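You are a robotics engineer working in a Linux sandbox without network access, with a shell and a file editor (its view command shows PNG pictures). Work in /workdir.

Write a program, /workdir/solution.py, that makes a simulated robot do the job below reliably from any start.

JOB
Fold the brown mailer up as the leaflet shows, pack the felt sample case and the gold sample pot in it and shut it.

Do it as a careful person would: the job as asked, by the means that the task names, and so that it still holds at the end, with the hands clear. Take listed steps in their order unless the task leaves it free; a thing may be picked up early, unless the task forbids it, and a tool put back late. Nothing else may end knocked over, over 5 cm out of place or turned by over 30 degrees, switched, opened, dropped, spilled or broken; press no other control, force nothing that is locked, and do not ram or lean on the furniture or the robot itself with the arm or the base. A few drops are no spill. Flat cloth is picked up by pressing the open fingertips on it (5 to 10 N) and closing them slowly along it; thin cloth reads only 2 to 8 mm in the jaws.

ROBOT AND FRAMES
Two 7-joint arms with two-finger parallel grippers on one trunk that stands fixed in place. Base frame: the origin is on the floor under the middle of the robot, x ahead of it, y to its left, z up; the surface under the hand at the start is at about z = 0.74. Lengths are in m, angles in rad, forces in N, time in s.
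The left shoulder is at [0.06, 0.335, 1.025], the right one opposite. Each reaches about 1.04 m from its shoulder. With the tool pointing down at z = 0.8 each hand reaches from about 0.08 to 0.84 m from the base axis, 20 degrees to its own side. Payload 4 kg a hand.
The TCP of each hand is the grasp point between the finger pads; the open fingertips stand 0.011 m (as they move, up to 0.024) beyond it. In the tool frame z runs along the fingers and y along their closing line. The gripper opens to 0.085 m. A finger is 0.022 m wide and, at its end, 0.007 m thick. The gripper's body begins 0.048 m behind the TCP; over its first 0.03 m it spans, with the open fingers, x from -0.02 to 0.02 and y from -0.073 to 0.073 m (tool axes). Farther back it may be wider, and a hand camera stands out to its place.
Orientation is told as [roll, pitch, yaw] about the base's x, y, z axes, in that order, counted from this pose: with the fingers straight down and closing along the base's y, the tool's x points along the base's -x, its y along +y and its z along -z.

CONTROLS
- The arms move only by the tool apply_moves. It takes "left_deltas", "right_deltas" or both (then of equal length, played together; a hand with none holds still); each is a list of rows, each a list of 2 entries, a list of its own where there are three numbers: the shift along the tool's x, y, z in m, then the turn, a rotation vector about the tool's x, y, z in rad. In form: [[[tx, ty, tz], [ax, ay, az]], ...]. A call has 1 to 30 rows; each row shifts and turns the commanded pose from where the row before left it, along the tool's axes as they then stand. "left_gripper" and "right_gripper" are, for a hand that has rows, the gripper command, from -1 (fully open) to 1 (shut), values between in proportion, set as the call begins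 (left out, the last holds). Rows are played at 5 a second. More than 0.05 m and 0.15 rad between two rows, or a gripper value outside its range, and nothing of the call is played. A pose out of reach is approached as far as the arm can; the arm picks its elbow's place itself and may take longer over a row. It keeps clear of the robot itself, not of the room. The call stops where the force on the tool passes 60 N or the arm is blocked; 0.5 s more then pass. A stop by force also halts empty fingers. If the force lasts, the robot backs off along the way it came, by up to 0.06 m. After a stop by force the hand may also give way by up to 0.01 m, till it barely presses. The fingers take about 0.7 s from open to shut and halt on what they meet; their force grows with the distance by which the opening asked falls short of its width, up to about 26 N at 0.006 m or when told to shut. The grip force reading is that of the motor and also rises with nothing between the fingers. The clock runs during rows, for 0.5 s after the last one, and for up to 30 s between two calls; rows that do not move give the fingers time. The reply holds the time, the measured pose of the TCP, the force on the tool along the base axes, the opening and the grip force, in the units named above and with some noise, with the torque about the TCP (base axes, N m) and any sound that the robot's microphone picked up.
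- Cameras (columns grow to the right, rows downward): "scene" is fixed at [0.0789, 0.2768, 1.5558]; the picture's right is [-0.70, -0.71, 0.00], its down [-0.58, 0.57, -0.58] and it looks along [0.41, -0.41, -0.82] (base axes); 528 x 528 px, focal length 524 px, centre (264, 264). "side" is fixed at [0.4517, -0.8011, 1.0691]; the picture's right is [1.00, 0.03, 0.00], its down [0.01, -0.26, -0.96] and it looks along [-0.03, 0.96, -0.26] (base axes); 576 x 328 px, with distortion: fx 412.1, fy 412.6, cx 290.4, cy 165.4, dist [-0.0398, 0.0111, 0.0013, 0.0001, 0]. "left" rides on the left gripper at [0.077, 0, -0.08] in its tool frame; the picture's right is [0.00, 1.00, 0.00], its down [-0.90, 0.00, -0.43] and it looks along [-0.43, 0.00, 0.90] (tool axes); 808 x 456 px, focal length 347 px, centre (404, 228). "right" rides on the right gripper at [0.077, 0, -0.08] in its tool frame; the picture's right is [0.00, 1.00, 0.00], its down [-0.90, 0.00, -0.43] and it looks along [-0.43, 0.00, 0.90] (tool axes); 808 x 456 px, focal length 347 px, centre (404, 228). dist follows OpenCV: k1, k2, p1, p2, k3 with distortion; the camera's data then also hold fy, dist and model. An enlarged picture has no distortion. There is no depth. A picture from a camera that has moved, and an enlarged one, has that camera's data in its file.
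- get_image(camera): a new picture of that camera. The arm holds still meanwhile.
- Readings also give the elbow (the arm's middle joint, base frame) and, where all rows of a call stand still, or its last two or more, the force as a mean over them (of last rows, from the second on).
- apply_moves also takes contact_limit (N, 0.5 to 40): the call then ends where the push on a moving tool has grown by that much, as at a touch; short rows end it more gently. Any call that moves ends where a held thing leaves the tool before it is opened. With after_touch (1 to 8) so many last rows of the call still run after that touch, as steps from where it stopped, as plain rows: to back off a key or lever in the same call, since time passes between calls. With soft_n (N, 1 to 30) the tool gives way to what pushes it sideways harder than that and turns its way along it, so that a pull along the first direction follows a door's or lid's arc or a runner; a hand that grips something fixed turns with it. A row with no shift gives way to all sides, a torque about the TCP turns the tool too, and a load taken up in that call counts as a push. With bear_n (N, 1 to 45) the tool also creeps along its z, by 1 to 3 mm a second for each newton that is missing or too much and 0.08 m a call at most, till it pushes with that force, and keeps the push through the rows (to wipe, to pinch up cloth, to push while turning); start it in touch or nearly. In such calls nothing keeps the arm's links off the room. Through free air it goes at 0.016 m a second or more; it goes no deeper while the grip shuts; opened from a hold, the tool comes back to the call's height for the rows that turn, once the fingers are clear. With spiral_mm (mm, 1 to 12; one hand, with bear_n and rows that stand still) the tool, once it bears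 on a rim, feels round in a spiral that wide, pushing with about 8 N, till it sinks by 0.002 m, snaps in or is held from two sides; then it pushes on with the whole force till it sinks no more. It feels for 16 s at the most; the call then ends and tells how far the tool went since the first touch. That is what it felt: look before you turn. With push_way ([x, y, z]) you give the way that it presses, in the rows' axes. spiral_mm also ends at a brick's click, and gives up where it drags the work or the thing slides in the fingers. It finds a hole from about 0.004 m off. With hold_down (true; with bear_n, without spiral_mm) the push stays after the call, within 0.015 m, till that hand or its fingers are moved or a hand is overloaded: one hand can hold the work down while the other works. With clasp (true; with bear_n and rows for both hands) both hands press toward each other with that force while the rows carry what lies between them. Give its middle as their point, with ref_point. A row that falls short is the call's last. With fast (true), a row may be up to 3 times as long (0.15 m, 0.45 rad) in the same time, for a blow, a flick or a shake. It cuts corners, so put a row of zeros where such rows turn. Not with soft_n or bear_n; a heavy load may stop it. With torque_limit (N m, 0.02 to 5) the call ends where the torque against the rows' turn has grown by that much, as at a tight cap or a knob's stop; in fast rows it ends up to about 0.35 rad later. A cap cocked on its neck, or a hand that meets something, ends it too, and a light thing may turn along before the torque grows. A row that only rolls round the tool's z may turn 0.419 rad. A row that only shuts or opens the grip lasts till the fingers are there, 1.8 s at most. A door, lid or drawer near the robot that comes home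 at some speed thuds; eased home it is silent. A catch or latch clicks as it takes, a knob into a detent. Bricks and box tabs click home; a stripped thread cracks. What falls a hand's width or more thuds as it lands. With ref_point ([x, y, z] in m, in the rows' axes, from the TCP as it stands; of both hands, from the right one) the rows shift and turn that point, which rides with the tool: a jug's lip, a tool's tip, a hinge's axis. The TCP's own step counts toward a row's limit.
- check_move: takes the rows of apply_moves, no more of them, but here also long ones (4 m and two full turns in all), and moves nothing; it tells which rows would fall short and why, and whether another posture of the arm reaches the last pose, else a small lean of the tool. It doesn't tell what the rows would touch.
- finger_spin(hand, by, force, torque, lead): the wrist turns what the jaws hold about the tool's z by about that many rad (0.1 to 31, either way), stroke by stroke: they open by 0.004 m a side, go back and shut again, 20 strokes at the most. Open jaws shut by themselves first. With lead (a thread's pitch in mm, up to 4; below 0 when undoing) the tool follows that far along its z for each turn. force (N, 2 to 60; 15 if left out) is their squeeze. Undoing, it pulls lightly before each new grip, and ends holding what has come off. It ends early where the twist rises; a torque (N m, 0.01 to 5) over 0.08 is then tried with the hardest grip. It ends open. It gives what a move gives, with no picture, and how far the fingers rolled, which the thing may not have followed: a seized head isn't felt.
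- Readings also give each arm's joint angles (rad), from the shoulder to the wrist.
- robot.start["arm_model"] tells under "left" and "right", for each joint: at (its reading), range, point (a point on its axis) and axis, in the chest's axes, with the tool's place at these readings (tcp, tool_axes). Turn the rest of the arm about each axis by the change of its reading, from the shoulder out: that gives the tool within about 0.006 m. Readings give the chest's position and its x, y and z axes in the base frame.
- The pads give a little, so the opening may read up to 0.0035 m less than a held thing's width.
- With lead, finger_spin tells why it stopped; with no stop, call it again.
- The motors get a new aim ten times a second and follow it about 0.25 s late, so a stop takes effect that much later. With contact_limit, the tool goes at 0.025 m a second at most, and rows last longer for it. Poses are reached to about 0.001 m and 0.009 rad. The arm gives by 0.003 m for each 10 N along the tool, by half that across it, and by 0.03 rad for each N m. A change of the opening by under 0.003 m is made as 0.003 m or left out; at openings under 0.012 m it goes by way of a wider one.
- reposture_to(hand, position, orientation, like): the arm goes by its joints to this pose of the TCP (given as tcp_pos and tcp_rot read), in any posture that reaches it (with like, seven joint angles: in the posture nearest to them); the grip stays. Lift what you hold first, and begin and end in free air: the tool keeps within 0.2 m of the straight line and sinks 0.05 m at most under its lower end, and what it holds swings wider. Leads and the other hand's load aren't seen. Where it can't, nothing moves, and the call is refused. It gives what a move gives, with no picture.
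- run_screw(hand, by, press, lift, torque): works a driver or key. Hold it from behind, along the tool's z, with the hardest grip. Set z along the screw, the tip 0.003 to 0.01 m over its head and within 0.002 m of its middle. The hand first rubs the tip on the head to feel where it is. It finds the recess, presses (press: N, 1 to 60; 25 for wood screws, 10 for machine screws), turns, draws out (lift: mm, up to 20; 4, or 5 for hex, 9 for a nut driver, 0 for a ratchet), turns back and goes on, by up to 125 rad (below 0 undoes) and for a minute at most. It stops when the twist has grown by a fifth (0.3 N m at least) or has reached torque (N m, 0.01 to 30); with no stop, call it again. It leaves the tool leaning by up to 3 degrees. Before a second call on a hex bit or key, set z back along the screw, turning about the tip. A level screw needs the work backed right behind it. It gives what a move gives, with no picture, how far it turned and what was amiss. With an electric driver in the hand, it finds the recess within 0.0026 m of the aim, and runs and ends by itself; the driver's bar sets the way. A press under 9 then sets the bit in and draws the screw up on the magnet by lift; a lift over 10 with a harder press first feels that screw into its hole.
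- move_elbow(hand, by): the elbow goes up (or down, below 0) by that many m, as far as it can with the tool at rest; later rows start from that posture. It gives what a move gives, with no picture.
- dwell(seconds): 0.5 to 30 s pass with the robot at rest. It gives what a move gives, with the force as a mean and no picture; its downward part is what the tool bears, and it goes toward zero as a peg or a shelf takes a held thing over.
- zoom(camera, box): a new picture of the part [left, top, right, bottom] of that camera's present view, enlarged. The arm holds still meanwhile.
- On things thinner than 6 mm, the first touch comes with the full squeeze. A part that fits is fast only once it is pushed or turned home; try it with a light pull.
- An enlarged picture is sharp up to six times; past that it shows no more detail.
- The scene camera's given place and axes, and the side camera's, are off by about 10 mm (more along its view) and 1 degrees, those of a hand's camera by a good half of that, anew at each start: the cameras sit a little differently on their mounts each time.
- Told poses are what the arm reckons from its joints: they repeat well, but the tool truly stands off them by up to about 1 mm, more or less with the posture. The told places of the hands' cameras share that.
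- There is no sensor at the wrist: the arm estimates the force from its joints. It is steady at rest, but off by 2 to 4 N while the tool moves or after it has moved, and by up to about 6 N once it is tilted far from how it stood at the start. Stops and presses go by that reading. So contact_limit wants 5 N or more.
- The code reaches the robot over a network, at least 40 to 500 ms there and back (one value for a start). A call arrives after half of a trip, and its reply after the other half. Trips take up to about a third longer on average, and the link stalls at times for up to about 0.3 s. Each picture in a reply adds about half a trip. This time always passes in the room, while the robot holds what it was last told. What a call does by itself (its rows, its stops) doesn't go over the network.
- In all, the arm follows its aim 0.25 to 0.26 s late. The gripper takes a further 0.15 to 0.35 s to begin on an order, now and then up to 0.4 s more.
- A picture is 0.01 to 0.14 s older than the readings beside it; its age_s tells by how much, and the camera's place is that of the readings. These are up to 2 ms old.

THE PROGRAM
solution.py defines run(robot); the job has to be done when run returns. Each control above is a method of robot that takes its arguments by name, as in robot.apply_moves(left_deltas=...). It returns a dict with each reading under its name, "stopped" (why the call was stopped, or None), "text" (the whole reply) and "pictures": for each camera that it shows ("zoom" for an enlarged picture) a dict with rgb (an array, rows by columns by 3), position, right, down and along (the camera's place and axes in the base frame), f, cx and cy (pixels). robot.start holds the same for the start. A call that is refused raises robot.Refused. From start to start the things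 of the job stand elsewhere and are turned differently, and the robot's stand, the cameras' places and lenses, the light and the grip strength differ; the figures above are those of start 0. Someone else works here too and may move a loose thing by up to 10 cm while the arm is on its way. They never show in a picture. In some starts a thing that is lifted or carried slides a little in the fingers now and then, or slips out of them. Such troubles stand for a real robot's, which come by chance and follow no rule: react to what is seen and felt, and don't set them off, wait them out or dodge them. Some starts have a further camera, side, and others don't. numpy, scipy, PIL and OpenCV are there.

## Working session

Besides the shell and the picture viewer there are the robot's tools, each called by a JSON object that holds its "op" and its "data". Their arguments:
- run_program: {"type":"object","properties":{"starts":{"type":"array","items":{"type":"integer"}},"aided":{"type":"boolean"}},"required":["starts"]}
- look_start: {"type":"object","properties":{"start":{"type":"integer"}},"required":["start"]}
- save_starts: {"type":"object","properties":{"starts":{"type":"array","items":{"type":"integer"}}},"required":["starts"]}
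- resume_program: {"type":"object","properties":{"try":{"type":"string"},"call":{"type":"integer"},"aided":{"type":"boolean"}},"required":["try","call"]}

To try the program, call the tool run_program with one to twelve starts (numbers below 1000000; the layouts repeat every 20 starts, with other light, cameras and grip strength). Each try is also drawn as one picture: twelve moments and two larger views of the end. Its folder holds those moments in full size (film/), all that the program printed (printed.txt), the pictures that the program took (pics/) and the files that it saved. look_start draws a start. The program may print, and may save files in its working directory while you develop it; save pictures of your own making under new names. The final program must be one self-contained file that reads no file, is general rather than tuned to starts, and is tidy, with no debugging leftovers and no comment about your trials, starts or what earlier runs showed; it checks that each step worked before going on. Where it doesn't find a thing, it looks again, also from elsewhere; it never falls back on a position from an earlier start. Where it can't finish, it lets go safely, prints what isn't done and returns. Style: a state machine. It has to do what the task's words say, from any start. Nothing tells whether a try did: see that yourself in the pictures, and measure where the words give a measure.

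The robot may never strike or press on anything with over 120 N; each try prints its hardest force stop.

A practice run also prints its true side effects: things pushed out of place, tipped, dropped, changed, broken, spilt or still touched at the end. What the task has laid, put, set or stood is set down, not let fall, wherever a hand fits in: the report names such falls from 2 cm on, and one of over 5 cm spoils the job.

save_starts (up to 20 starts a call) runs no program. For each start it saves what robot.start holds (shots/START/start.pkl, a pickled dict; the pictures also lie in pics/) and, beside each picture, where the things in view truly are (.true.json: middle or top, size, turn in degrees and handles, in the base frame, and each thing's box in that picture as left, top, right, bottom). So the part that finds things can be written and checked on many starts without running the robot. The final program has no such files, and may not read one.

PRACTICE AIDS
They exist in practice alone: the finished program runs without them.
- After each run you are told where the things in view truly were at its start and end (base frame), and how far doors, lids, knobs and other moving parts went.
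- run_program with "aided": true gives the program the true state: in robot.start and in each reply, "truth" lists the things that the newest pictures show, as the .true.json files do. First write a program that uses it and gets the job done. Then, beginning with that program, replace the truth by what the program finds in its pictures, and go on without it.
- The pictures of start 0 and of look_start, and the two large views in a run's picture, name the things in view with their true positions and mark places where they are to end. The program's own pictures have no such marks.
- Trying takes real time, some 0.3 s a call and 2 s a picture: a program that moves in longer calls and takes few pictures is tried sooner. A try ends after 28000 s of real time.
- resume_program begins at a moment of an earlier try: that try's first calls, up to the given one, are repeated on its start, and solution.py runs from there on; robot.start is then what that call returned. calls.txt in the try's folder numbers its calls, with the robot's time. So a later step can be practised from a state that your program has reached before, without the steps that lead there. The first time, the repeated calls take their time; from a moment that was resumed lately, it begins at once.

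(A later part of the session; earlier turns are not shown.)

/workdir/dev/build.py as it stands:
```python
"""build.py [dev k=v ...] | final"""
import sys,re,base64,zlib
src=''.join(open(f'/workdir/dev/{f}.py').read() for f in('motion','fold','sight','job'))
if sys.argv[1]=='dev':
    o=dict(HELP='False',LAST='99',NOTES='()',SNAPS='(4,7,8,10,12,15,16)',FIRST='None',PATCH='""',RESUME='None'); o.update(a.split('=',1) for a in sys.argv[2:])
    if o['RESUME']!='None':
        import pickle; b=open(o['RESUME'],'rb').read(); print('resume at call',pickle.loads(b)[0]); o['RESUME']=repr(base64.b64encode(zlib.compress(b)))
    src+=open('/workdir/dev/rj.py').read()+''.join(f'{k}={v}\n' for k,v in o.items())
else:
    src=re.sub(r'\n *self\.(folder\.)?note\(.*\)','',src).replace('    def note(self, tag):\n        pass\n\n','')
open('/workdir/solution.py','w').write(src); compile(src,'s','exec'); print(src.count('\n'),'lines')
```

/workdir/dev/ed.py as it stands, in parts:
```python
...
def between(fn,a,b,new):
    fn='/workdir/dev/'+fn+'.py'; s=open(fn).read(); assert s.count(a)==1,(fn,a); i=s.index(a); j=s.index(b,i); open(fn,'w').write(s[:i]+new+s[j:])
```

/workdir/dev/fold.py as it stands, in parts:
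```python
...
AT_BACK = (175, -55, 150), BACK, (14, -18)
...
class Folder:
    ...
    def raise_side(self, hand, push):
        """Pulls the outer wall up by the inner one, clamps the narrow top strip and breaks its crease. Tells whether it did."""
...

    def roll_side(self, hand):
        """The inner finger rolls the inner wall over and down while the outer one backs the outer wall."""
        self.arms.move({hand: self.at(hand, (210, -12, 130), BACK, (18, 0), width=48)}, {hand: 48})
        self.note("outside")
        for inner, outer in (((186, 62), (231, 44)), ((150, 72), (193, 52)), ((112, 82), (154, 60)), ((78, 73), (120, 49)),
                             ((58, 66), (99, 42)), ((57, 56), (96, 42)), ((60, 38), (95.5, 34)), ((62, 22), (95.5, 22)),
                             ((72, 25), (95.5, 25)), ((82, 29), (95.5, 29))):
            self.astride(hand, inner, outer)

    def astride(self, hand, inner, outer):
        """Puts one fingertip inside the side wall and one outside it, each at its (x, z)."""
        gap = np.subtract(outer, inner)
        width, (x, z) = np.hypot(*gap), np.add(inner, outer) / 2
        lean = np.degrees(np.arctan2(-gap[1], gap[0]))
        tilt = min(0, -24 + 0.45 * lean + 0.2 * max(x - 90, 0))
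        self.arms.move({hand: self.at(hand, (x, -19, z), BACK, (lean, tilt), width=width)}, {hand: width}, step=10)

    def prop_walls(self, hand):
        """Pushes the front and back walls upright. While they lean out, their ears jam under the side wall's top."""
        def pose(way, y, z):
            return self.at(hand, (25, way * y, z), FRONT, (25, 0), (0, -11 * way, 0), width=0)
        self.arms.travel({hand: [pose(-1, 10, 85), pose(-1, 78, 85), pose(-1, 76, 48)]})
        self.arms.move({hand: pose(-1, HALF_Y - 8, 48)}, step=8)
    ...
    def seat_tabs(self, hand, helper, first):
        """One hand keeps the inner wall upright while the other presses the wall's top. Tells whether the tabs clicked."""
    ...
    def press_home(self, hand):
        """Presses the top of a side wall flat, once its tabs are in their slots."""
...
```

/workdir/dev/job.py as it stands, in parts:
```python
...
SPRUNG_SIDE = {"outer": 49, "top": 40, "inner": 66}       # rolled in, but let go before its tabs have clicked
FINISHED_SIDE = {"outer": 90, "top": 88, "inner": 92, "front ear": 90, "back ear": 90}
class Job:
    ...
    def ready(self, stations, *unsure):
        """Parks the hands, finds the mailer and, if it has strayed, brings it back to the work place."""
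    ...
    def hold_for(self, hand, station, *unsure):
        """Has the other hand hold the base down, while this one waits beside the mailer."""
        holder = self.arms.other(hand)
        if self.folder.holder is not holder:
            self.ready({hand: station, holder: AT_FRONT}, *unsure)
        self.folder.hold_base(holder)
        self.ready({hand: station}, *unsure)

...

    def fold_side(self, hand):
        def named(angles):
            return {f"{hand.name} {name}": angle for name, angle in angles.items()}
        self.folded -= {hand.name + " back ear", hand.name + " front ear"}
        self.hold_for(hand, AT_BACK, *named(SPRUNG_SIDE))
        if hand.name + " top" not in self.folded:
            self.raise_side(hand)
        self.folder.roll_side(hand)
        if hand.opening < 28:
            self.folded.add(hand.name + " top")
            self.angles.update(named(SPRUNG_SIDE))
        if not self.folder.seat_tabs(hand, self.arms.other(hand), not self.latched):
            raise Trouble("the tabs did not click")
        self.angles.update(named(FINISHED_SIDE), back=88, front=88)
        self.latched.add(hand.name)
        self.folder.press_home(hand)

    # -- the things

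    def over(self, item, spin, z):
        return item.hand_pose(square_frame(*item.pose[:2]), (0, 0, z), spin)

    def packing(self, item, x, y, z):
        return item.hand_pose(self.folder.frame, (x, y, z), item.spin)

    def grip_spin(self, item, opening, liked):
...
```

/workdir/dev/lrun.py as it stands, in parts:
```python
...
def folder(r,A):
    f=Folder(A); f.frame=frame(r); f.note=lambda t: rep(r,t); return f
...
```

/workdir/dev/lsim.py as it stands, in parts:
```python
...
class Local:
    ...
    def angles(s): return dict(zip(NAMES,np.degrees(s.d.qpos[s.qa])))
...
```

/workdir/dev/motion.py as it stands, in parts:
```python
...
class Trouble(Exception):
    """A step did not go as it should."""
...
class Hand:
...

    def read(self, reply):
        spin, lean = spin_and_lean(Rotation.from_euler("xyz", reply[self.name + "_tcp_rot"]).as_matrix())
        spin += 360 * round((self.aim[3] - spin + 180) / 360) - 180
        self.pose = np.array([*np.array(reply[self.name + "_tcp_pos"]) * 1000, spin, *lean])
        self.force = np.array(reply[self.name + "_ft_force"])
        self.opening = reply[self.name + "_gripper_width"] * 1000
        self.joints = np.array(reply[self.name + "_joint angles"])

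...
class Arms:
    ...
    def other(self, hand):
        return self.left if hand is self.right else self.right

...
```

View /workdir/runs/063_start619/sheet.jpg

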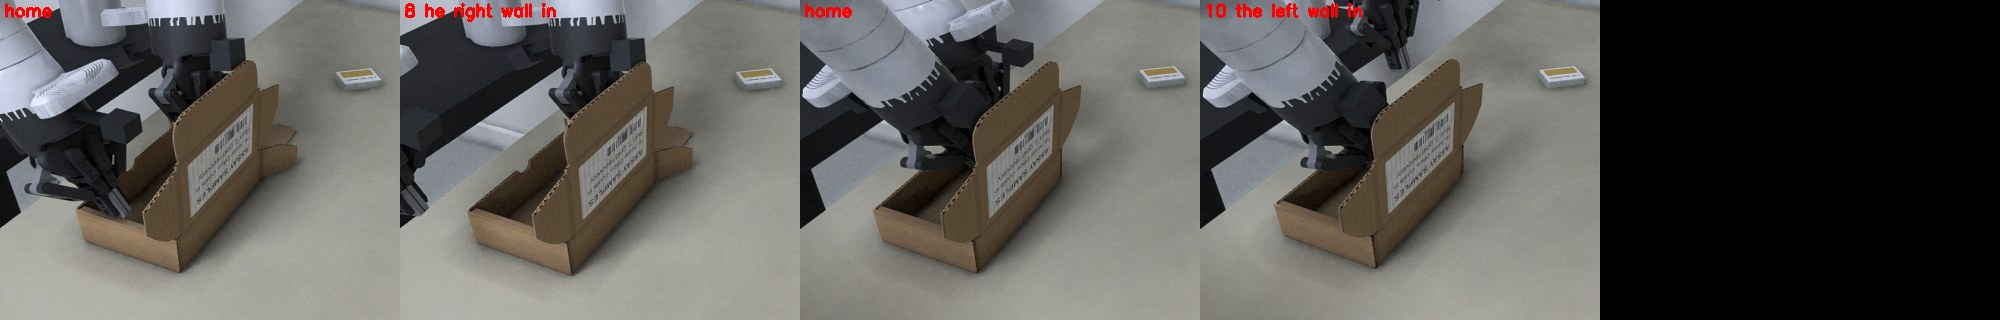

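```bash
cd /workdir; python - <<'E'
import sys; sys.path.insert(0,'dev'); from ed import *
between('job','    def fold_side(self, hand):','    # -- the things','''    def roll_side(self, hand):
        self.folded -= {hand.name + " back ear", hand.name + " front ear"}
        self.hold_for(hand, AT_BACK, *hand.named(SPRUNG_SIDE))
        if hand.name + " top" not in self.folded:
            self.raise_side(hand)
        self.folder.roll_side(hand)
        if hand.opening < 28:
            self.folded.add(hand.name + " top")
            self.angles.update(hand.named(SPRUNG_SIDE))
        if not self.folder.seat_tabs(hand, self.arms.other(hand), not self.latched):
            raise Trouble("the tabs did not click")

    def fold_side(self, hand):
        if hand.name + " top" in self.folded and self.arms.clicks:        # the trouble came after the click
            self.ready({hand: AT_BACK})
        else:
            self.roll_side(hand)
        self.angles.update(hand.named(FINISHED_SIDE), back=88, front=88)
        self.latched.add(hand.name)
        self.folder.press_home(hand)

''')
sub('motion','''    def read(self, reply):''','''    def named(self, angles):
        """These angles, under the names of the creases on this hand's side."""
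        return {f"{self.name} {name}": angle for name, angle in angles.items()}

    def read(self, reply):''')
E
python dev/build.py dev 'SNAPS=(4,8,10,12,15,16)'
```

```text
1829 lines
```

{"op": "run_program", "data": {"starts": [706,702,707,709,714,716], "aided": true}}

```text
start 706: the program ran to its end; ended at 884 s after 596 calls; force stops 0; side effects: none; picture: runs/064_start706/film.png
truly, at the start (base frame, m): brown mailer middle [0.371, -0.07, 0.741], turned -55.0 degrees; felt sample case middle [0.435, 0.228, 0.748], turned -68.0 degrees; brown mailer inside top [0.374, -0.067, 0.743], turned -55.0 degrees; gold sample pot middle [0.604, -0.263, 0.748], turned -4.0 degrees; brown mailer right inner wall middle [0.478, -0.224, 0.741], turned to 0.0 degrees (shut 90.0, open 0.0); brown mailer right wall top middle [0.459, -0.198, 0.741], turned to 0.0 degrees (shut 90.0, open 0.0); brown mailer right outer wall middle [0.441, -0.171, 0.741], turned to -0.0 degrees (shut 90.0, open 0.0); brown mailer right front ear middle [0.366, -0.212, 0.741], turned to -0.0 degrees (shut 90.0, open 0.0); brown mailer right back ear middle [0.506, -0.116, 0.741], turned to 0.0 degrees (shut 90.0, open 0.0); brown mailer left lid wing middle [0.453, 0.113, 0.741], turned to 0.0 degrees (shut 90.0, open 0.0); brown mailer tuck flap middle [0.578, 0.073, 0.741], turned to -0.0 degrees (shut 90.0, open 0.0); brown mailer lid middle [0.511, 0.027, 0.741], turned to -0.0 degrees (shut 90.0, open 0.0); brown mailer right lid wing middle [0.571, -0.058, 0.741], turned to 0.0 degrees (shut 90.0, open 0.0); brown mailer left back ear middle [0.375, 0.073, 0.741], turned to 0.0 degrees (shut 90.0, open 0.0); brown mailer front wall middle [0.3,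 -0.118, 0.741], turned to 0.0 degrees (shut 90.0, open 0.0); brown mailer back wall middle [0.442, -0.021, 0.741], turned to -0.0 degrees (shut 90.0, open 0.0)
truly, at the end (base frame, m): brown mailer middle [0.44, -0.058, 0.741], turned -91.0 degrees; felt sample case middle [0.443, -0.032, 0.751], turned -161.0 degrees; brown mailer inside top [0.444, -0.058, 0.743], turned -91.0 degrees; gold sample pot middle [0.44, -0.096, 0.751], turned -11.0 degrees; brown mailer left wall top middle [0.441, 0.032, 0.801], turned to 89.8 degrees (shut 90.0, open 0.0); brown mailer right wall top middle [0.438, -0.149, 0.801], turned to 84.4 degrees (shut 90.0, open 0.0); brown mailer left outer wall middle [0.441, 0.035, 0.771], turned to 89.5 degrees (shut 90.0, open 0.0); brown mailer left lid wing middle [0.442, 0.023, 0.777], turned to 92.5 degrees (shut 90.0, open 0.0); brown mailer right outer wall middle [0.438, -0.152, 0.771], turned to 89.6 degrees (shut 90.0, open 0.0); brown mailer right lid wing middle [0.439, -0.14, 0.776], turned to 90.2 degrees (shut 90.0, open 0.0); brown mailer left inner wall middle [0.441, 0.028, 0.772], turned to 89.5 degrees (shut 90.0, open 0.0); brown mailer right inner wall middle [0.438, -0.145, 0.772], turned to 94.9 degrees (shut 90.0, open 0.0); brown mailer left back ear middle [0.472, 0.031, 0.769], turned to 89.5 degrees (shut 90.0, open 0.0); brown mailer left front ear middle [0.409, 0.032, 0.77], turned to 89.5 degrees (shut 90.0, open 0.0); brown mailer right front ear middle [0.406, -0.148, 0.77], turned to 89.5 degrees (shut 90.0, open 0.0); brown mailer right back ear middle [0.469, -0.149, 0.769], turned to 89.5 degrees (shut 90.0, open 0.0)
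truly, parts that move: brown mailer right inner wall turns from 90 (shut) to 0 (open) degrees: 0 at the start, -14.2 to 118.1 on the way, 94.9 at the end; brown mailer right wall top turns from 90 (shut) to 0 (open) degrees: 0 at the start, -3.4 to 94.9 on the way, 84.4 at the end; brown mailer right outer wall turns from 90 (shut) to 0 (open) degrees: -0 at the start, -0.1 to 90.4 on the way, 89.6 at the end; brown mailer right front ear turns from 90 (shut) to 0 (open) degrees: -0 at the start, -78.8 to 137.8 on the way, 89.5 at the end; brown mailer right back ear turns from 90 (shut) to 0 (open) degrees: 0 at the start, -72.3 to 129.3 on the way, 89.5 at the end; brown mailer left lid wing turns from 90 (shut) to 0 (open) degrees: 0 at the start, -1.5 to 172 on the way, 92.5 at the end; brown mailer tuck flap turns from 90 (shut) to 0 (open) degrees: -0 at the start, -27.4 to 115.5 on the way, 88.3 at the end; brown mailer lid turns from 90 (shut) to 0 (open) degrees: -0 at the start, -24.6 to 91.3 on the way, 91.3 at the end
Trouble at 'raise the back wall': the left hand does not reach
Done: the mailer is folded, packed and shut.

start 702: the program ran to its end; ended at 928 s after 526 calls; force stops 0; side effects: none; picture: runs/064_start702/film.png
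truly, at the start (base frame, m): brown mailer middle [0.383, 0.05, 0.741], turned -116.0 degrees; felt sample case middle [0.542, 0.289, 0.748], turned 125.0 degrees; brown mailer inside top [0.387, 0.048, 0.743], turned -116.0 degrees; gold sample pot middle [0.633, -0.182, 0.748], turned 118.0 degrees; brown mailer left inner wall middle [0.465, 0.22, 0.741], turned to 0.0 degrees (shut 90.0, open 0.0); brown mailer left wall top middle [0.451, 0.191, 0.741], turned to 0.0 degrees (shut 90.0, open 0.0); brown mailer right back ear middle [0.41, -0.09, 0.741], turned to 0.0 degrees (shut 90.0, open 0.0); brown mailer right lid wing middle [0.493, -0.117, 0.741], turned to 0.0 degrees (shut 90.0, open 0.0); brown mailer left outer wall middle [0.436, 0.161, 0.741], turned to -0.0 degrees (shut 90.0, open 0.0); brown mailer left front ear middle [0.357, 0.19, 0.741], turned to -0.0 degrees (shut 90.0, open 0.0); brown mailer right wall top middle [0.316, -0.09, 0.741], turned to 0.0 degrees (shut 90.0, open 0.0); brown mailer right inner wall middle [0.302, -0.12, 0.741], turned to 0.0 degrees (shut 90.0, open 0.0); brown mailer right outer wall middle [0.33, -0.061, 0.741], turned to -0.0 degrees (shut 90.0, open 0.0); brown mailer left back ear middle [0.509, 0.117, 0.741], turned to 0.0 degrees (shut 90.0, open 0.0); brown mailer lid middle [0.537, -0.024, 0.741], turned to -0.0 degrees (shut 90.0, open 0.0); brown mailer back wall middle [0.461, 0.013, 0.741], turned to -0.0 degrees (shut 90.0, open 0.0)
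truly, at the end (base frame, m): brown mailer middle [0.434, -0.064, 0.741], turned -91.0 degrees; gold sample pot middle [0.436, -0.103, 0.751], turned 158.0 degrees; brown mailer left wall top middle [0.435, 0.026, 0.801], turned to 89.9 degrees (shut 90.0, open 0.0); brown mailer right wall top middle [0.433, -0.155, 0.801], turned to 85.2 degrees (shut 90.0, open 0.0); brown mailer left outer wall middle [0.435, 0.029, 0.771], turned to 89.5 degrees (shut 90.0, open 0.0); brown mailer left lid wing middle [0.435, 0.016, 0.777], turned to 94.5 degrees (shut 90.0, open 0.0); brown mailer right outer wall middle [0.433, -0.158, 0.771], turned to 89.5 degrees (shut 90.0, open 0.0); brown mailer right lid wing middle [0.434, -0.146, 0.776], turned to 91.2 degrees (shut 90.0, open 0.0); brown mailer left inner wall middle [0.435, 0.022, 0.772], turned to 89.4 degrees (shut 90.0, open 0.0); brown mailer right inner wall middle [0.433, -0.151, 0.772], turned to 94.1 degrees (shut 90.0, open 0.0); brown mailer left front ear middle [0.403, 0.026, 0.77], turned to 89.5 degrees (shut 90.0, open 0.0); brown mailer right front ear middle [0.401, -0.154, 0.77], turned to 89.5 degrees (shut 90.0, open 0.0); brown mailer right back ear middle [0.464, -0.155, 0.769], turned to 89.5 degrees (shut 90.0, open 0.0); brown mailer lid middle [0.435, -0.064, 0.798], turned to 91.2 degrees (shut 90.0, open 0.0); brown mailer back wall middle [0.49, -0.065, 0.771], turned to 91.2 degrees (shut 90.0, open 0.0); brown mailer front wall middle [0.377, -0.064, 0.771], turned to 89.2 degrees (shut 90.0, open 0.0)
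truly, parts that move: brown mailer left inner wall turns from 90 (shut) to 0 (open) degrees: 0 at the start, -13.7 to 107.6 on the way, 89.4 at the end; brown mailer left wall top turns from 90 (shut) to 0 (open) degrees: 0 at the start, -3.6 to 98 on the way, 89.9 at the end; brown mailer right back ear turns from 90 (shut) to 0 (open) degrees: 0 at the start, -69.8 to 129.4 on the way, 89.5 at the end; brown mailer right lid wing turns from 90 (shut) to 0 (open) degrees: 0 at the start, 0 to 172 on the way, 91.2 at the end; brown mailer left outer wall turns from 90 (shut) to 0 (open) degrees: -0 at the start, -0.7 to 90.4 on the way, 89.5 at the end; brown mailer left front ear turns from 90 (shut) to 0 (open) degrees: -0 at the start, -78 to 147 on the way, 89.5 at the end; brown mailer right wall top turns from 90 (shut) to 0 (open) degrees: 0 at the start, -3.3 to 95 on the way, 85.2 at the end; brown mailer right inner wall turns from 90 (shut) to 0 (open) degrees: 0 at the start, -14.3 to 117.7 on the way, 94.1 at the end
Done: the mailer is folded, packed and shut.

start 707: the program ran to its end; ended at 966 s after 536 calls; force stops 0; side effects: none; picture: runs/064_start707/film.png
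truly, at the start (base frame, m): brown mailer middle [0.355, -0.041, 0.741], turned -76.0 degrees; felt sample case middle [0.427, 0.255, 0.748], turned 10.0 degrees; brown mailer inside top [0.359, -0.04, 0.743], turned -76.0 degrees; gold sample pot middle [0.643, -0.227, 0.748], turned -121.0 degrees; brown mailer left lid wing middle [0.497, 0.1, 0.741], turned to 0.0 degrees (shut 90.0, open 0.0); brown mailer right inner wall middle [0.399, -0.224, 0.741], turned to 0.0 degrees (shut 90.0, open 0.0); brown mailer left back ear middle [0.41, 0.09, 0.741], turned to 0.0 degrees (shut 90.0, open 0.0); brown mailer right wall top middle [0.392, -0.193, 0.741], turned to 0.0 degrees (shut 90.0, open 0.0); brown mailer right back ear middle [0.464, -0.133, 0.741], turned to 0.0 degrees (shut 90.0, open 0.0); brown mailer right outer wall middle [0.384, -0.161, 0.741], turned to -0.0 degrees (shut 90.0, open 0.0); brown mailer lid middle [0.521, -0.001, 0.741], turned to -0.0 degrees (shut 90.0, open 0.0); brown mailer tuck flap middle [0.599, 0.018, 0.741], turned to -0.0 degrees (shut 90.0, open 0.0); brown mailer right lid wing middle [0.546, -0.102, 0.741], turned to 0.0 degrees (shut 90.0, open 0.0); brown mailer back wall middle [0.439, -0.021, 0.741], turned to -0.0 degrees (shut 90.0, open 0.0); brown mailer left wall top middle [0.318, 0.11, 0.741], turned to 0.0 degrees (shut 90.0, open 0.0); brown mailer left inner wall middle [0.311, 0.142, 0.741], turned to 0.0 degrees (shut 90.0, open 0.0)
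truly, at the end (base frame, m): brown mailer middle [0.443, -0.052, 0.741], turned -91.0 degrees; felt sample case middle [0.446, -0.024, 0.751], turned 18.0 degrees; brown mailer inside top [0.447, -0.052, 0.743], turned -91.0 degrees; gold sample pot middle [0.443, -0.091, 0.751], turned -129.0 degrees; brown mailer right wall top middle [0.442, -0.142, 0.801], turned to 86.0 degrees (shut 90.0, open 0.0); brown mailer left wall top middle [0.445, 0.038, 0.8], turned to 91.0 degrees (shut 90.0, open 0.0); brown mailer right outer wall middle [0.442, -0.146, 0.771], turned to 89.5 degrees (shut 90.0, open 0.0); brown mailer left outer wall middle [0.445, 0.042, 0.771], turned to 89.5 degrees (shut 90.0, open 0.0); brown mailer right lid wing middle [0.443, -0.134, 0.776], turned to 91.0 degrees (shut 90.0, open 0.0); brown mailer left lid wing middle [0.445, 0.028, 0.777], turned to 94.2 degrees (shut 90.0, open 0.0); brown mailer right inner wall middle [0.442, -0.138, 0.772], turned to 93.3 degrees (shut 90.0, open 0.0); brown mailer left inner wall middle [0.445, 0.034, 0.771], turned to 88.3 degrees (shut 90.0, open 0.0); brown mailer left back ear middle [0.476, 0.038, 0.769], turned to 89.5 degrees (shut 90.0, open 0.0); brown mailer right front ear middle [0.41, -0.142, 0.77], turned to 89.5 degrees (shut 90.0, open 0.0); brown mailer right back ear middle [0.473, -0.143, 0.769], turned to 89.5 degrees (shut 90.0, open 0.0); brown mailer left front ear middle [0.413, 0.039, 0.77], turned to 89.5 degrees (shut 90.0, open 0.0)
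truly, parts that move: brown mailer left lid wing turns from 90 (shut) to 0 (open) degrees: 0 at the start, -1.5 to 172 on the way, 94.2 at the end; brown mailer right inner wall turns from 90 (shut) to 0 (open) degrees: 0 at the start, -14.2 to 113.8 on the way, 93.3 at the end; brown mailer left back ear turns from 90 (shut) to 0 (open) degrees: 0 at the start, -77.8 to 134.2 on the way, 89.5 at the end; brown mailer right wall top turns from 90 (shut) to 0 (open) degrees: 0 at the start, -3.4 to 94.9 on the way, 86 at the end; brown mailer right back ear turns from 90 (shut) to 0 (open) degrees: 0 at the start, -77.8 to 129.5 on the way, 89.5 at the end; brown mailer right outer wall turns from 90 (shut) to 0 (open) degrees: -0 at the start, -0.1 to 90.4 on the way, 89.5 at the end; brown mailer lid turns from 90 (shut) to 0 (open) degrees: -0 at the start, -23.2 to 91.2 on the way, 91.2 at the end; brown mailer tuck flap turns from 90 (shut) to 0 (open) degrees: -0 at the start, -29 to 113.4 on the way, 88.3 at the end
Trouble at 'square the blank': the right hand does not reach
Done: the mailer is folded, packed and shut.

start 709: the program ran to its end; ended at 970 s after 530 calls; force stops 0; side effects: none; picture: runs/064_start709/film.png
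truly, at the start (base frame, m): brown mailer middle [0.5, 0.042, 0.741], turned -124.0 degrees; felt sample case middle [0.378, 0.26, 0.748], turned -16.0 degrees; brown mailer inside top [0.504, 0.039, 0.743], turned -124.0 degrees; gold sample pot middle [0.423, -0.209, 0.748], turned -97.0 degrees; brown mailer right back ear middle [0.507, -0.101, 0.741], turned to 0.0 degrees (shut 90.0, open 0.0); brown mailer right lid wing middle [0.586, -0.139, 0.741], turned to 0.0 degrees (shut 90.0, open 0.0); brown mailer right inner wall middle [0.396, -0.115, 0.741], turned to 0.0 degrees (shut 90.0, open 0.0); brown mailer right wall top middle [0.414, -0.088, 0.741], turned to 0.0 degrees (shut 90.0, open 0.0); brown mailer right outer wall middle [0.432, -0.061, 0.741], turned to -0.0 degrees (shut 90.0, open 0.0); brown mailer lid middle [0.642, -0.053, 0.741], turned to -0.0 degrees (shut 90.0, open 0.0); brown mailer back wall middle [0.572, -0.006, 0.741], turned to -0.0 degrees (shut 90.0, open 0.0); brown mailer left front ear middle [0.493, 0.184, 0.741], turned to -0.0 degrees (shut 90.0, open 0.0); brown mailer tuck flap middle [0.71, -0.097, 0.741], turned to -0.0 degrees (shut 90.0, open 0.0); brown mailer right front ear middle [0.366, -0.007, 0.741], turned to -0.0 degrees (shut 90.0, open 0.0); brown mailer left inner wall middle [0.604, 0.198, 0.741], turned to 0.0 degrees (shut 90.0, open 0.0); brown mailer left wall top middle [0.586, 0.172, 0.741], turned to 0.0 degrees (shut 90.0, open 0.0)
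truly, at the end (base frame, m): brown mailer middle [0.438, -0.054, 0.741], turned -91.0 degrees; felt sample case middle [0.442, -0.025, 0.751], turned -161.0 degrees; gold sample pot middle [0.441, -0.093, 0.751], turned -62.0 degrees; brown mailer left wall top middle [0.439, 0.036, 0.801], turned to 90.5 degrees (shut 90.0, open 0.0); brown mailer right wall top middle [0.437, -0.144, 0.801], turned to 87.1 degrees (shut 90.0, open 0.0); brown mailer left outer wall middle [0.439, 0.04, 0.771], turned to 89.5 degrees (shut 90.0, open 0.0); brown mailer left lid wing middle [0.44, 0.027, 0.777], turned to 94.4 degrees (shut 90.0, open 0.0); brown mailer right outer wall middle [0.437, -0.147, 0.771], turned to 89.5 degrees (shut 90.0, open 0.0); brown mailer right lid wing middle [0.438, -0.135, 0.777], turned to 91.4 degrees (shut 90.0, open 0.0); brown mailer left inner wall middle [0.439, 0.033, 0.771], turned to 88.8 degrees (shut 90.0, open 0.0); brown mailer right inner wall middle [0.437, -0.14, 0.772], turned to 92.2 degrees (shut 90.0, open 0.0); brown mailer right front ear middle [0.405, -0.144, 0.77], turned to 89.5 degrees (shut 90.0, open 0.0); brown mailer left front ear middle [0.407, 0.037, 0.77], turned to 89.5 degrees (shut 90.0, open 0.0); brown mailer right back ear middle [0.468, -0.144, 0.769], turned to 89.5 degrees (shut 90.0, open 0.0); brown mailer lid middle [0.439, -0.054, 0.798], turned to 91.1 degrees (shut 90.0, open 0.0); brown mailer back wall middle [0.494, -0.055, 0.771], turned to 91.2 degrees (shut 90.0, open 0.0)
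truly, parts that move: brown mailer right back ear turns from 90 (shut) to 0 (open) degrees: 0 at the start, -70.4 to 130.2 on the way, 89.5 at the end; brown mailer right lid wing turns from 90 (shut) to 0 (open) degrees: 0 at the start, 0 to 172 on the way, 91.4 at the end; brown mailer right inner wall turns from 90 (shut) to 0 (open) degrees: 0 at the start, -14 to 116 on the way, 92.2 at the end; brown mailer right wall top turns from 90 (shut) to 0 (open) degrees: 0 at the start, -3.5 to 95 on the way, 87.1 at the end; brown mailer right outer wall turns from 90 (shut) to 0 (open) degrees: -0 at the start, -0.2 to 90.4 on the way, 89.5 at the end; brown mailer lid turns from 90 (shut) to 0 (open) degrees: -0 at the start, -23.3 to 91.1 on the way, 91.1 at the end; brown mailer back wall turns from 90 (shut) to 0 (open) degrees: -0 at the start, -0 to 161.8 on the way, 91.2 at the end; brown mailer left front ear turns from 90 (shut) to 0 (open) degrees: -0 at the start, -77.1 to 145.9 on the way, 89.5 at the end
Done: the mailer is folded, packed and shut.

start 714: the program ran to its end; ended at 829 s after 542 calls; force stops 0; side effects: none; picture: runs/064_start714/film.png
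truly, at the start (base frame, m): brown mailer middle [0.466, -0.018, 0.741], turned -97.0 degrees; felt sample case middle [0.491, 0.345, 0.748], turned 49.0 degrees; brown mailer inside top [0.47, -0.018, 0.743], turned -97.0 degrees; gold sample pot middle [0.425, -0.306, 0.748], turned 153.0 degrees; brown mailer right back ear middle [0.537, -0.142, 0.741], turned to 0.0 degrees (shut 90.0, open 0.0); brown mailer right wall top middle [0.448, -0.173, 0.741], turned to 0.0 degrees (shut 90.0, open 0.0); brown mailer right inner wall middle [0.445, -0.205, 0.741], turned to 0.0 degrees (shut 90.0, open 0.0); brown mailer right outer wall middle [0.452, -0.14, 0.741], turned to -0.0 degrees (shut 90.0, open 0.0); brown mailer right lid wing middle [0.625, -0.141, 0.741], turned to 0.0 degrees (shut 90.0, open 0.0); brown mailer left inner wall middle [0.488, 0.169, 0.741], turned to 0.0 degrees (shut 90.0, open 0.0); brown mailer left wall top middle [0.485, 0.137, 0.741], turned to 0.0 degrees (shut 90.0, open 0.0); brown mailer left outer wall middle [0.481, 0.104, 0.741], turned to -0.0 degrees (shut 90.0, open 0.0); brown mailer right front ear middle [0.369, -0.122, 0.741], turned to -0.0 degrees (shut 90.0, open 0.0); brown mailer left back ear middle [0.564, 0.086, 0.741], turned to 0.0 degrees (shut 90.0, open 0.0); brown mailer back wall middle [0.552, -0.028, 0.741], turned to -0.0 degrees (shut 90.0, open 0.0); brown mailer left front ear middle [0.396, 0.106, 0.741], turned to -0.0 degrees (shut 90.0, open 0.0)
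truly, at the end (base frame, m): brown mailer middle [0.438, -0.06, 0.741], turned -91.0 degrees; felt sample case middle [0.439, -0.03, 0.751], turned 19.0 degrees; brown mailer inside top [0.442, -0.06, 0.743], turned -91.0 degrees; gold sample pot middle [0.439, -0.095, 0.751], turned -170.0 degrees; brown mailer right wall top middle [0.437, -0.15, 0.801], turned to 88.8 degrees (shut 90.0, open 0.0); brown mailer left wall top middle [0.44, 0.03, 0.801], turned to 89.8 degrees (shut 90.0, open 0.0); brown mailer right outer wall middle [0.437, -0.153, 0.771], turned to 89.5 degrees (shut 90.0, open 0.0); brown mailer right lid wing middle [0.438, -0.142, 0.776], turned to 90.5 degrees (shut 90.0, open 0.0); brown mailer left outer wall middle [0.44, 0.034, 0.771], turned to 89.5 degrees (shut 90.0, open 0.0); brown mailer left lid wing middle [0.44, 0.021, 0.777], turned to 93.0 degrees (shut 90.0, open 0.0); brown mailer right inner wall middle [0.437, -0.146, 0.772], turned to 90.5 degrees (shut 90.0, open 0.0); brown mailer left inner wall middle [0.44, 0.026, 0.772], turned to 89.5 degrees (shut 90.0, open 0.0); brown mailer right front ear middle [0.405, -0.15, 0.77], turned to 89.5 degrees (shut 90.0, open 0.0); brown mailer right back ear middle [0.468, -0.15, 0.769], turned to 89.5 degrees (shut 90.0, open 0.0); brown mailer lid middle [0.439, -0.06, 0.798], turned to 91.3 degrees (shut 90.0, open 0.0); brown mailer back wall middle [0.494, -0.061, 0.771], turned to 91.2 degrees (shut 90.0, open 0.0)
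truly, parts that move: brown mailer right back ear turns from 90 (shut) to 0 (open) degrees: 0 at the start, -74.4 to 129.7 on the way, 89.5 at the end; brown mailer right wall top turns from 90 (shut) to 0 (open) degrees: 0 at the start, -3.4 to 94.9 on the way, 88.8 at the end; brown mailer right inner wall turns from 90 (shut) to 0 (open) degrees: 0 at the start, -13.6 to 114.7 on the way, 90.5 at the end; brown mailer right outer wall turns from 90 (shut) to 0 (open) degrees: -0 at the start, -0.1 to 91.2 on the way, 89.5 at the end; brown mailer right lid wing turns from 90 (shut) to 0 (open) degrees: 0 at the start, 0 to 172 on the way, 90.5 at the end; brown mailer left inner wall turns from 90 (shut) to 0 (open) degrees: 0 at the start, -12.6 to 107.8 on the way, 89.5 at the end; brown mailer left wall top turns from 90 (shut) to 0 (open) degrees: 0 at the start, -3.5 to 98.1 on the way, 89.8 at the end; brown mailer left outer wall turns from 90 (shut) to 0 (open) degrees: -0 at the start, -0.7 to 90.4 on the way, 89.5 at the end
Done: the mailer is folded, packed and shut.

start 716: the program ran to its end; ended at 909 s after 540 calls; force stops 0; side effects: none; picture: runs/064_start716/film.png
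truly, at the start (base frame, m): brown mailer middle [0.357, -0.049, 0.741], turned -80.0 degrees; felt sample case middle [0.481, 0.205, 0.748], turned -21.0 degrees; brown mailer inside top [0.361, -0.048, 0.743], turned -80.0 degrees; gold sample pot middle [0.504, -0.346, 0.748], turned 149.0 degrees; brown mailer right inner wall middle [0.388, -0.234, 0.741], turned to 0.0 degrees (shut 90.0, open 0.0); brown mailer right wall top middle [0.383, -0.203, 0.741], turned to 0.0 degrees (shut 90.0, open 0.0); brown mailer right back ear middle [0.459, -0.148, 0.741], turned to 0.0 degrees (shut 90.0, open 0.0); brown mailer left lid wing middle [0.508, 0.082, 0.741], turned to 0.0 degrees (shut 90.0, open 0.0); brown mailer right outer wall middle [0.377, -0.17, 0.741], turned to -0.0 degrees (shut 90.0, open 0.0); brown mailer right lid wing middle [0.543, -0.123, 0.741], turned to 0.0 degrees (shut 90.0, open 0.0); brown mailer left back ear middle [0.421, 0.078, 0.741], turned to 0.0 degrees (shut 90.0, open 0.0); brown mailer lid middle [0.525, -0.021, 0.741], turned to -0.0 degrees (shut 90.0, open 0.0); brown mailer tuck flap middle [0.604, -0.007, 0.741], turned to -0.0 degrees (shut 90.0, open 0.0); brown mailer right front ear middle [0.292, -0.176, 0.741], turned to -0.0 degrees (shut 90.0, open 0.0); brown mailer left wall top middle [0.331, 0.105, 0.741], turned to 0.0 degrees (shut 90.0, open 0.0); brown mailer left inner wall middle [0.326, 0.137, 0.741], turned to 0.0 degrees (shut 90.0, open 0.0)
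truly, at the end (base frame, m): brown mailer middle [0.439, -0.052, 0.741], turned -90.0 degrees; gold sample pot middle [0.44, -0.089, 0.751], turned -173.0 degrees; brown mailer left wall top middle [0.439, 0.038, 0.801], turned to 90.1 degrees (shut 90.0, open 0.0); brown mailer right wall top middle [0.439, -0.143, 0.801], turned to 86.8 degrees (shut 90.0, open 0.0); brown mailer left outer wall middle [0.439, 0.041, 0.771], turned to 89.5 degrees (shut 90.0, open 0.0); brown mailer left lid wing middle [0.439, 0.028, 0.777], turned to 93.8 degrees (shut 90.0, open 0.0); brown mailer right outer wall middle [0.439, -0.146, 0.771], turned to 89.5 degrees (shut 90.0, open 0.0); brown mailer right lid wing middle [0.439, -0.134, 0.776], turned to 90.9 degrees (shut 90.0, open 0.0); brown mailer left inner wall middle [0.439, 0.034, 0.771], turned to 89.2 degrees (shut 90.0, open 0.0); brown mailer right inner wall middle [0.439, -0.139, 0.772], turned to 92.5 degrees (shut 90.0, open 0.0); brown mailer left front ear middle [0.407, 0.038, 0.77], turned to 89.5 degrees (shut 90.0, open 0.0); brown mailer right front ear middle [0.407, -0.143, 0.77], turned to 89.5 degrees (shut 90.0, open 0.0); brown mailer right back ear middle [0.47, -0.143, 0.769], turned to 89.5 degrees (shut 90.0, open 0.0); brown mailer lid middle [0.439, -0.052, 0.798], turned to 91.3 degrees (shut 90.0, open 0.0); brown mailer back wall middle [0.495, -0.052, 0.771], turned to 91.2 degrees (shut 90.0, open 0.0); brown mailer front wall middle [0.382, -0.053, 0.771], turned to 89.2 degrees (shut 90.0, open 0.0)
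truly, parts that move: brown mailer right inner wall turns from 90 (shut) to 0 (open) degrees: 0 at the start, -13.8 to 113.9 on the way, 92.5 at the end; brown mailer right wall top turns from 90 (shut) to 0 (open) degrees: 0 at the start, -3.3 to 94.9 on the way, 86.8 at the end; brown mailer right back ear turns from 90 (shut) to 0 (open) degrees: 0 at the start, -77 to 130.7 on the way, 89.5 at the end; brown mailer left lid wing turns from 90 (shut) to 0 (open) degrees: 0 at the start, -1.5 to 172 on the way, 93.8 at the end; brown mailer right outer wall turns from 90 (shut) to 0 (open) degrees: -0 at the start, -0.1 to 90.5 on the way, 89.5 at the end; brown mailer right lid wing turns from 90 (shut) to 0 (open) degrees: 0 at the start, 0 to 172 on the way, 90.9 at the end; brown mailer left back ear turns from 90 (shut) to 0 (open) degrees: 0 at the start, -77 to 135 on the way, 89.5 at the end; brown mailer lid turns from 90 (shut) to 0 (open) degrees: -0 at the start, -24.5 to 91.3 on the way, 91.3 at the end
Done: the mailer is folded, packed and shut.
```

```bash
cd /workdir; ls runs | tail -20; ls /tmp/sm /tmp/lg; /tmp/sm runs/064_start706 runs/064_start707
```

```text
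059_start513
059_start515
059_start517
060_start506
061_start506
062_start600
062_start603
062_start606
062_start610
062_start611
062_start612
062_start618
062_start619
063_start619
064_start702
064_start706
064_start707
064_start709
064_start714
064_start716
/tmp/lg
/tmp/sm
== runs/064_start706
  # 121 left hand out of reach, row 1 (row 1: the arm would meet the other arm; short by 0.02 m and 0.017 rad)
  TROUBLE the left hand does not reach
  trouble    #123 t164 [303 -54] -90.0 0 front30 tuck76 L[2,0,-1]w85 R[1,2,3]w3 E174 q6 [0.3 1.4]
 >8:rtop93 rin86 >10:ltop93 >14:rwing90 lwing93 >15:lid-8 tuck46 >bent:lid51 tuck116 >16:rtop84 ltop90 #596 t882 Emax 369
== runs/064_start707
  # 39 right hand out of reach, row 12 (row 12: joint 4 at its end ; short by 0.008 m and 0.052 rad)
  TROUBLE the right hand does not reach
  trouble    #41 t72 [355 -41] -76.0 0  L[1,0,1]w85 R[2,-1,2]w76 E324 q6 [1.1 0.5]
 >8:rtop95 rin86 >10:ltop95 >14:rwing91 lwing94 >15:lid-7 tuck44 >bent:lid51 tuck113 >16:rtop86 ltop91 #536 t963 Emax 355
```

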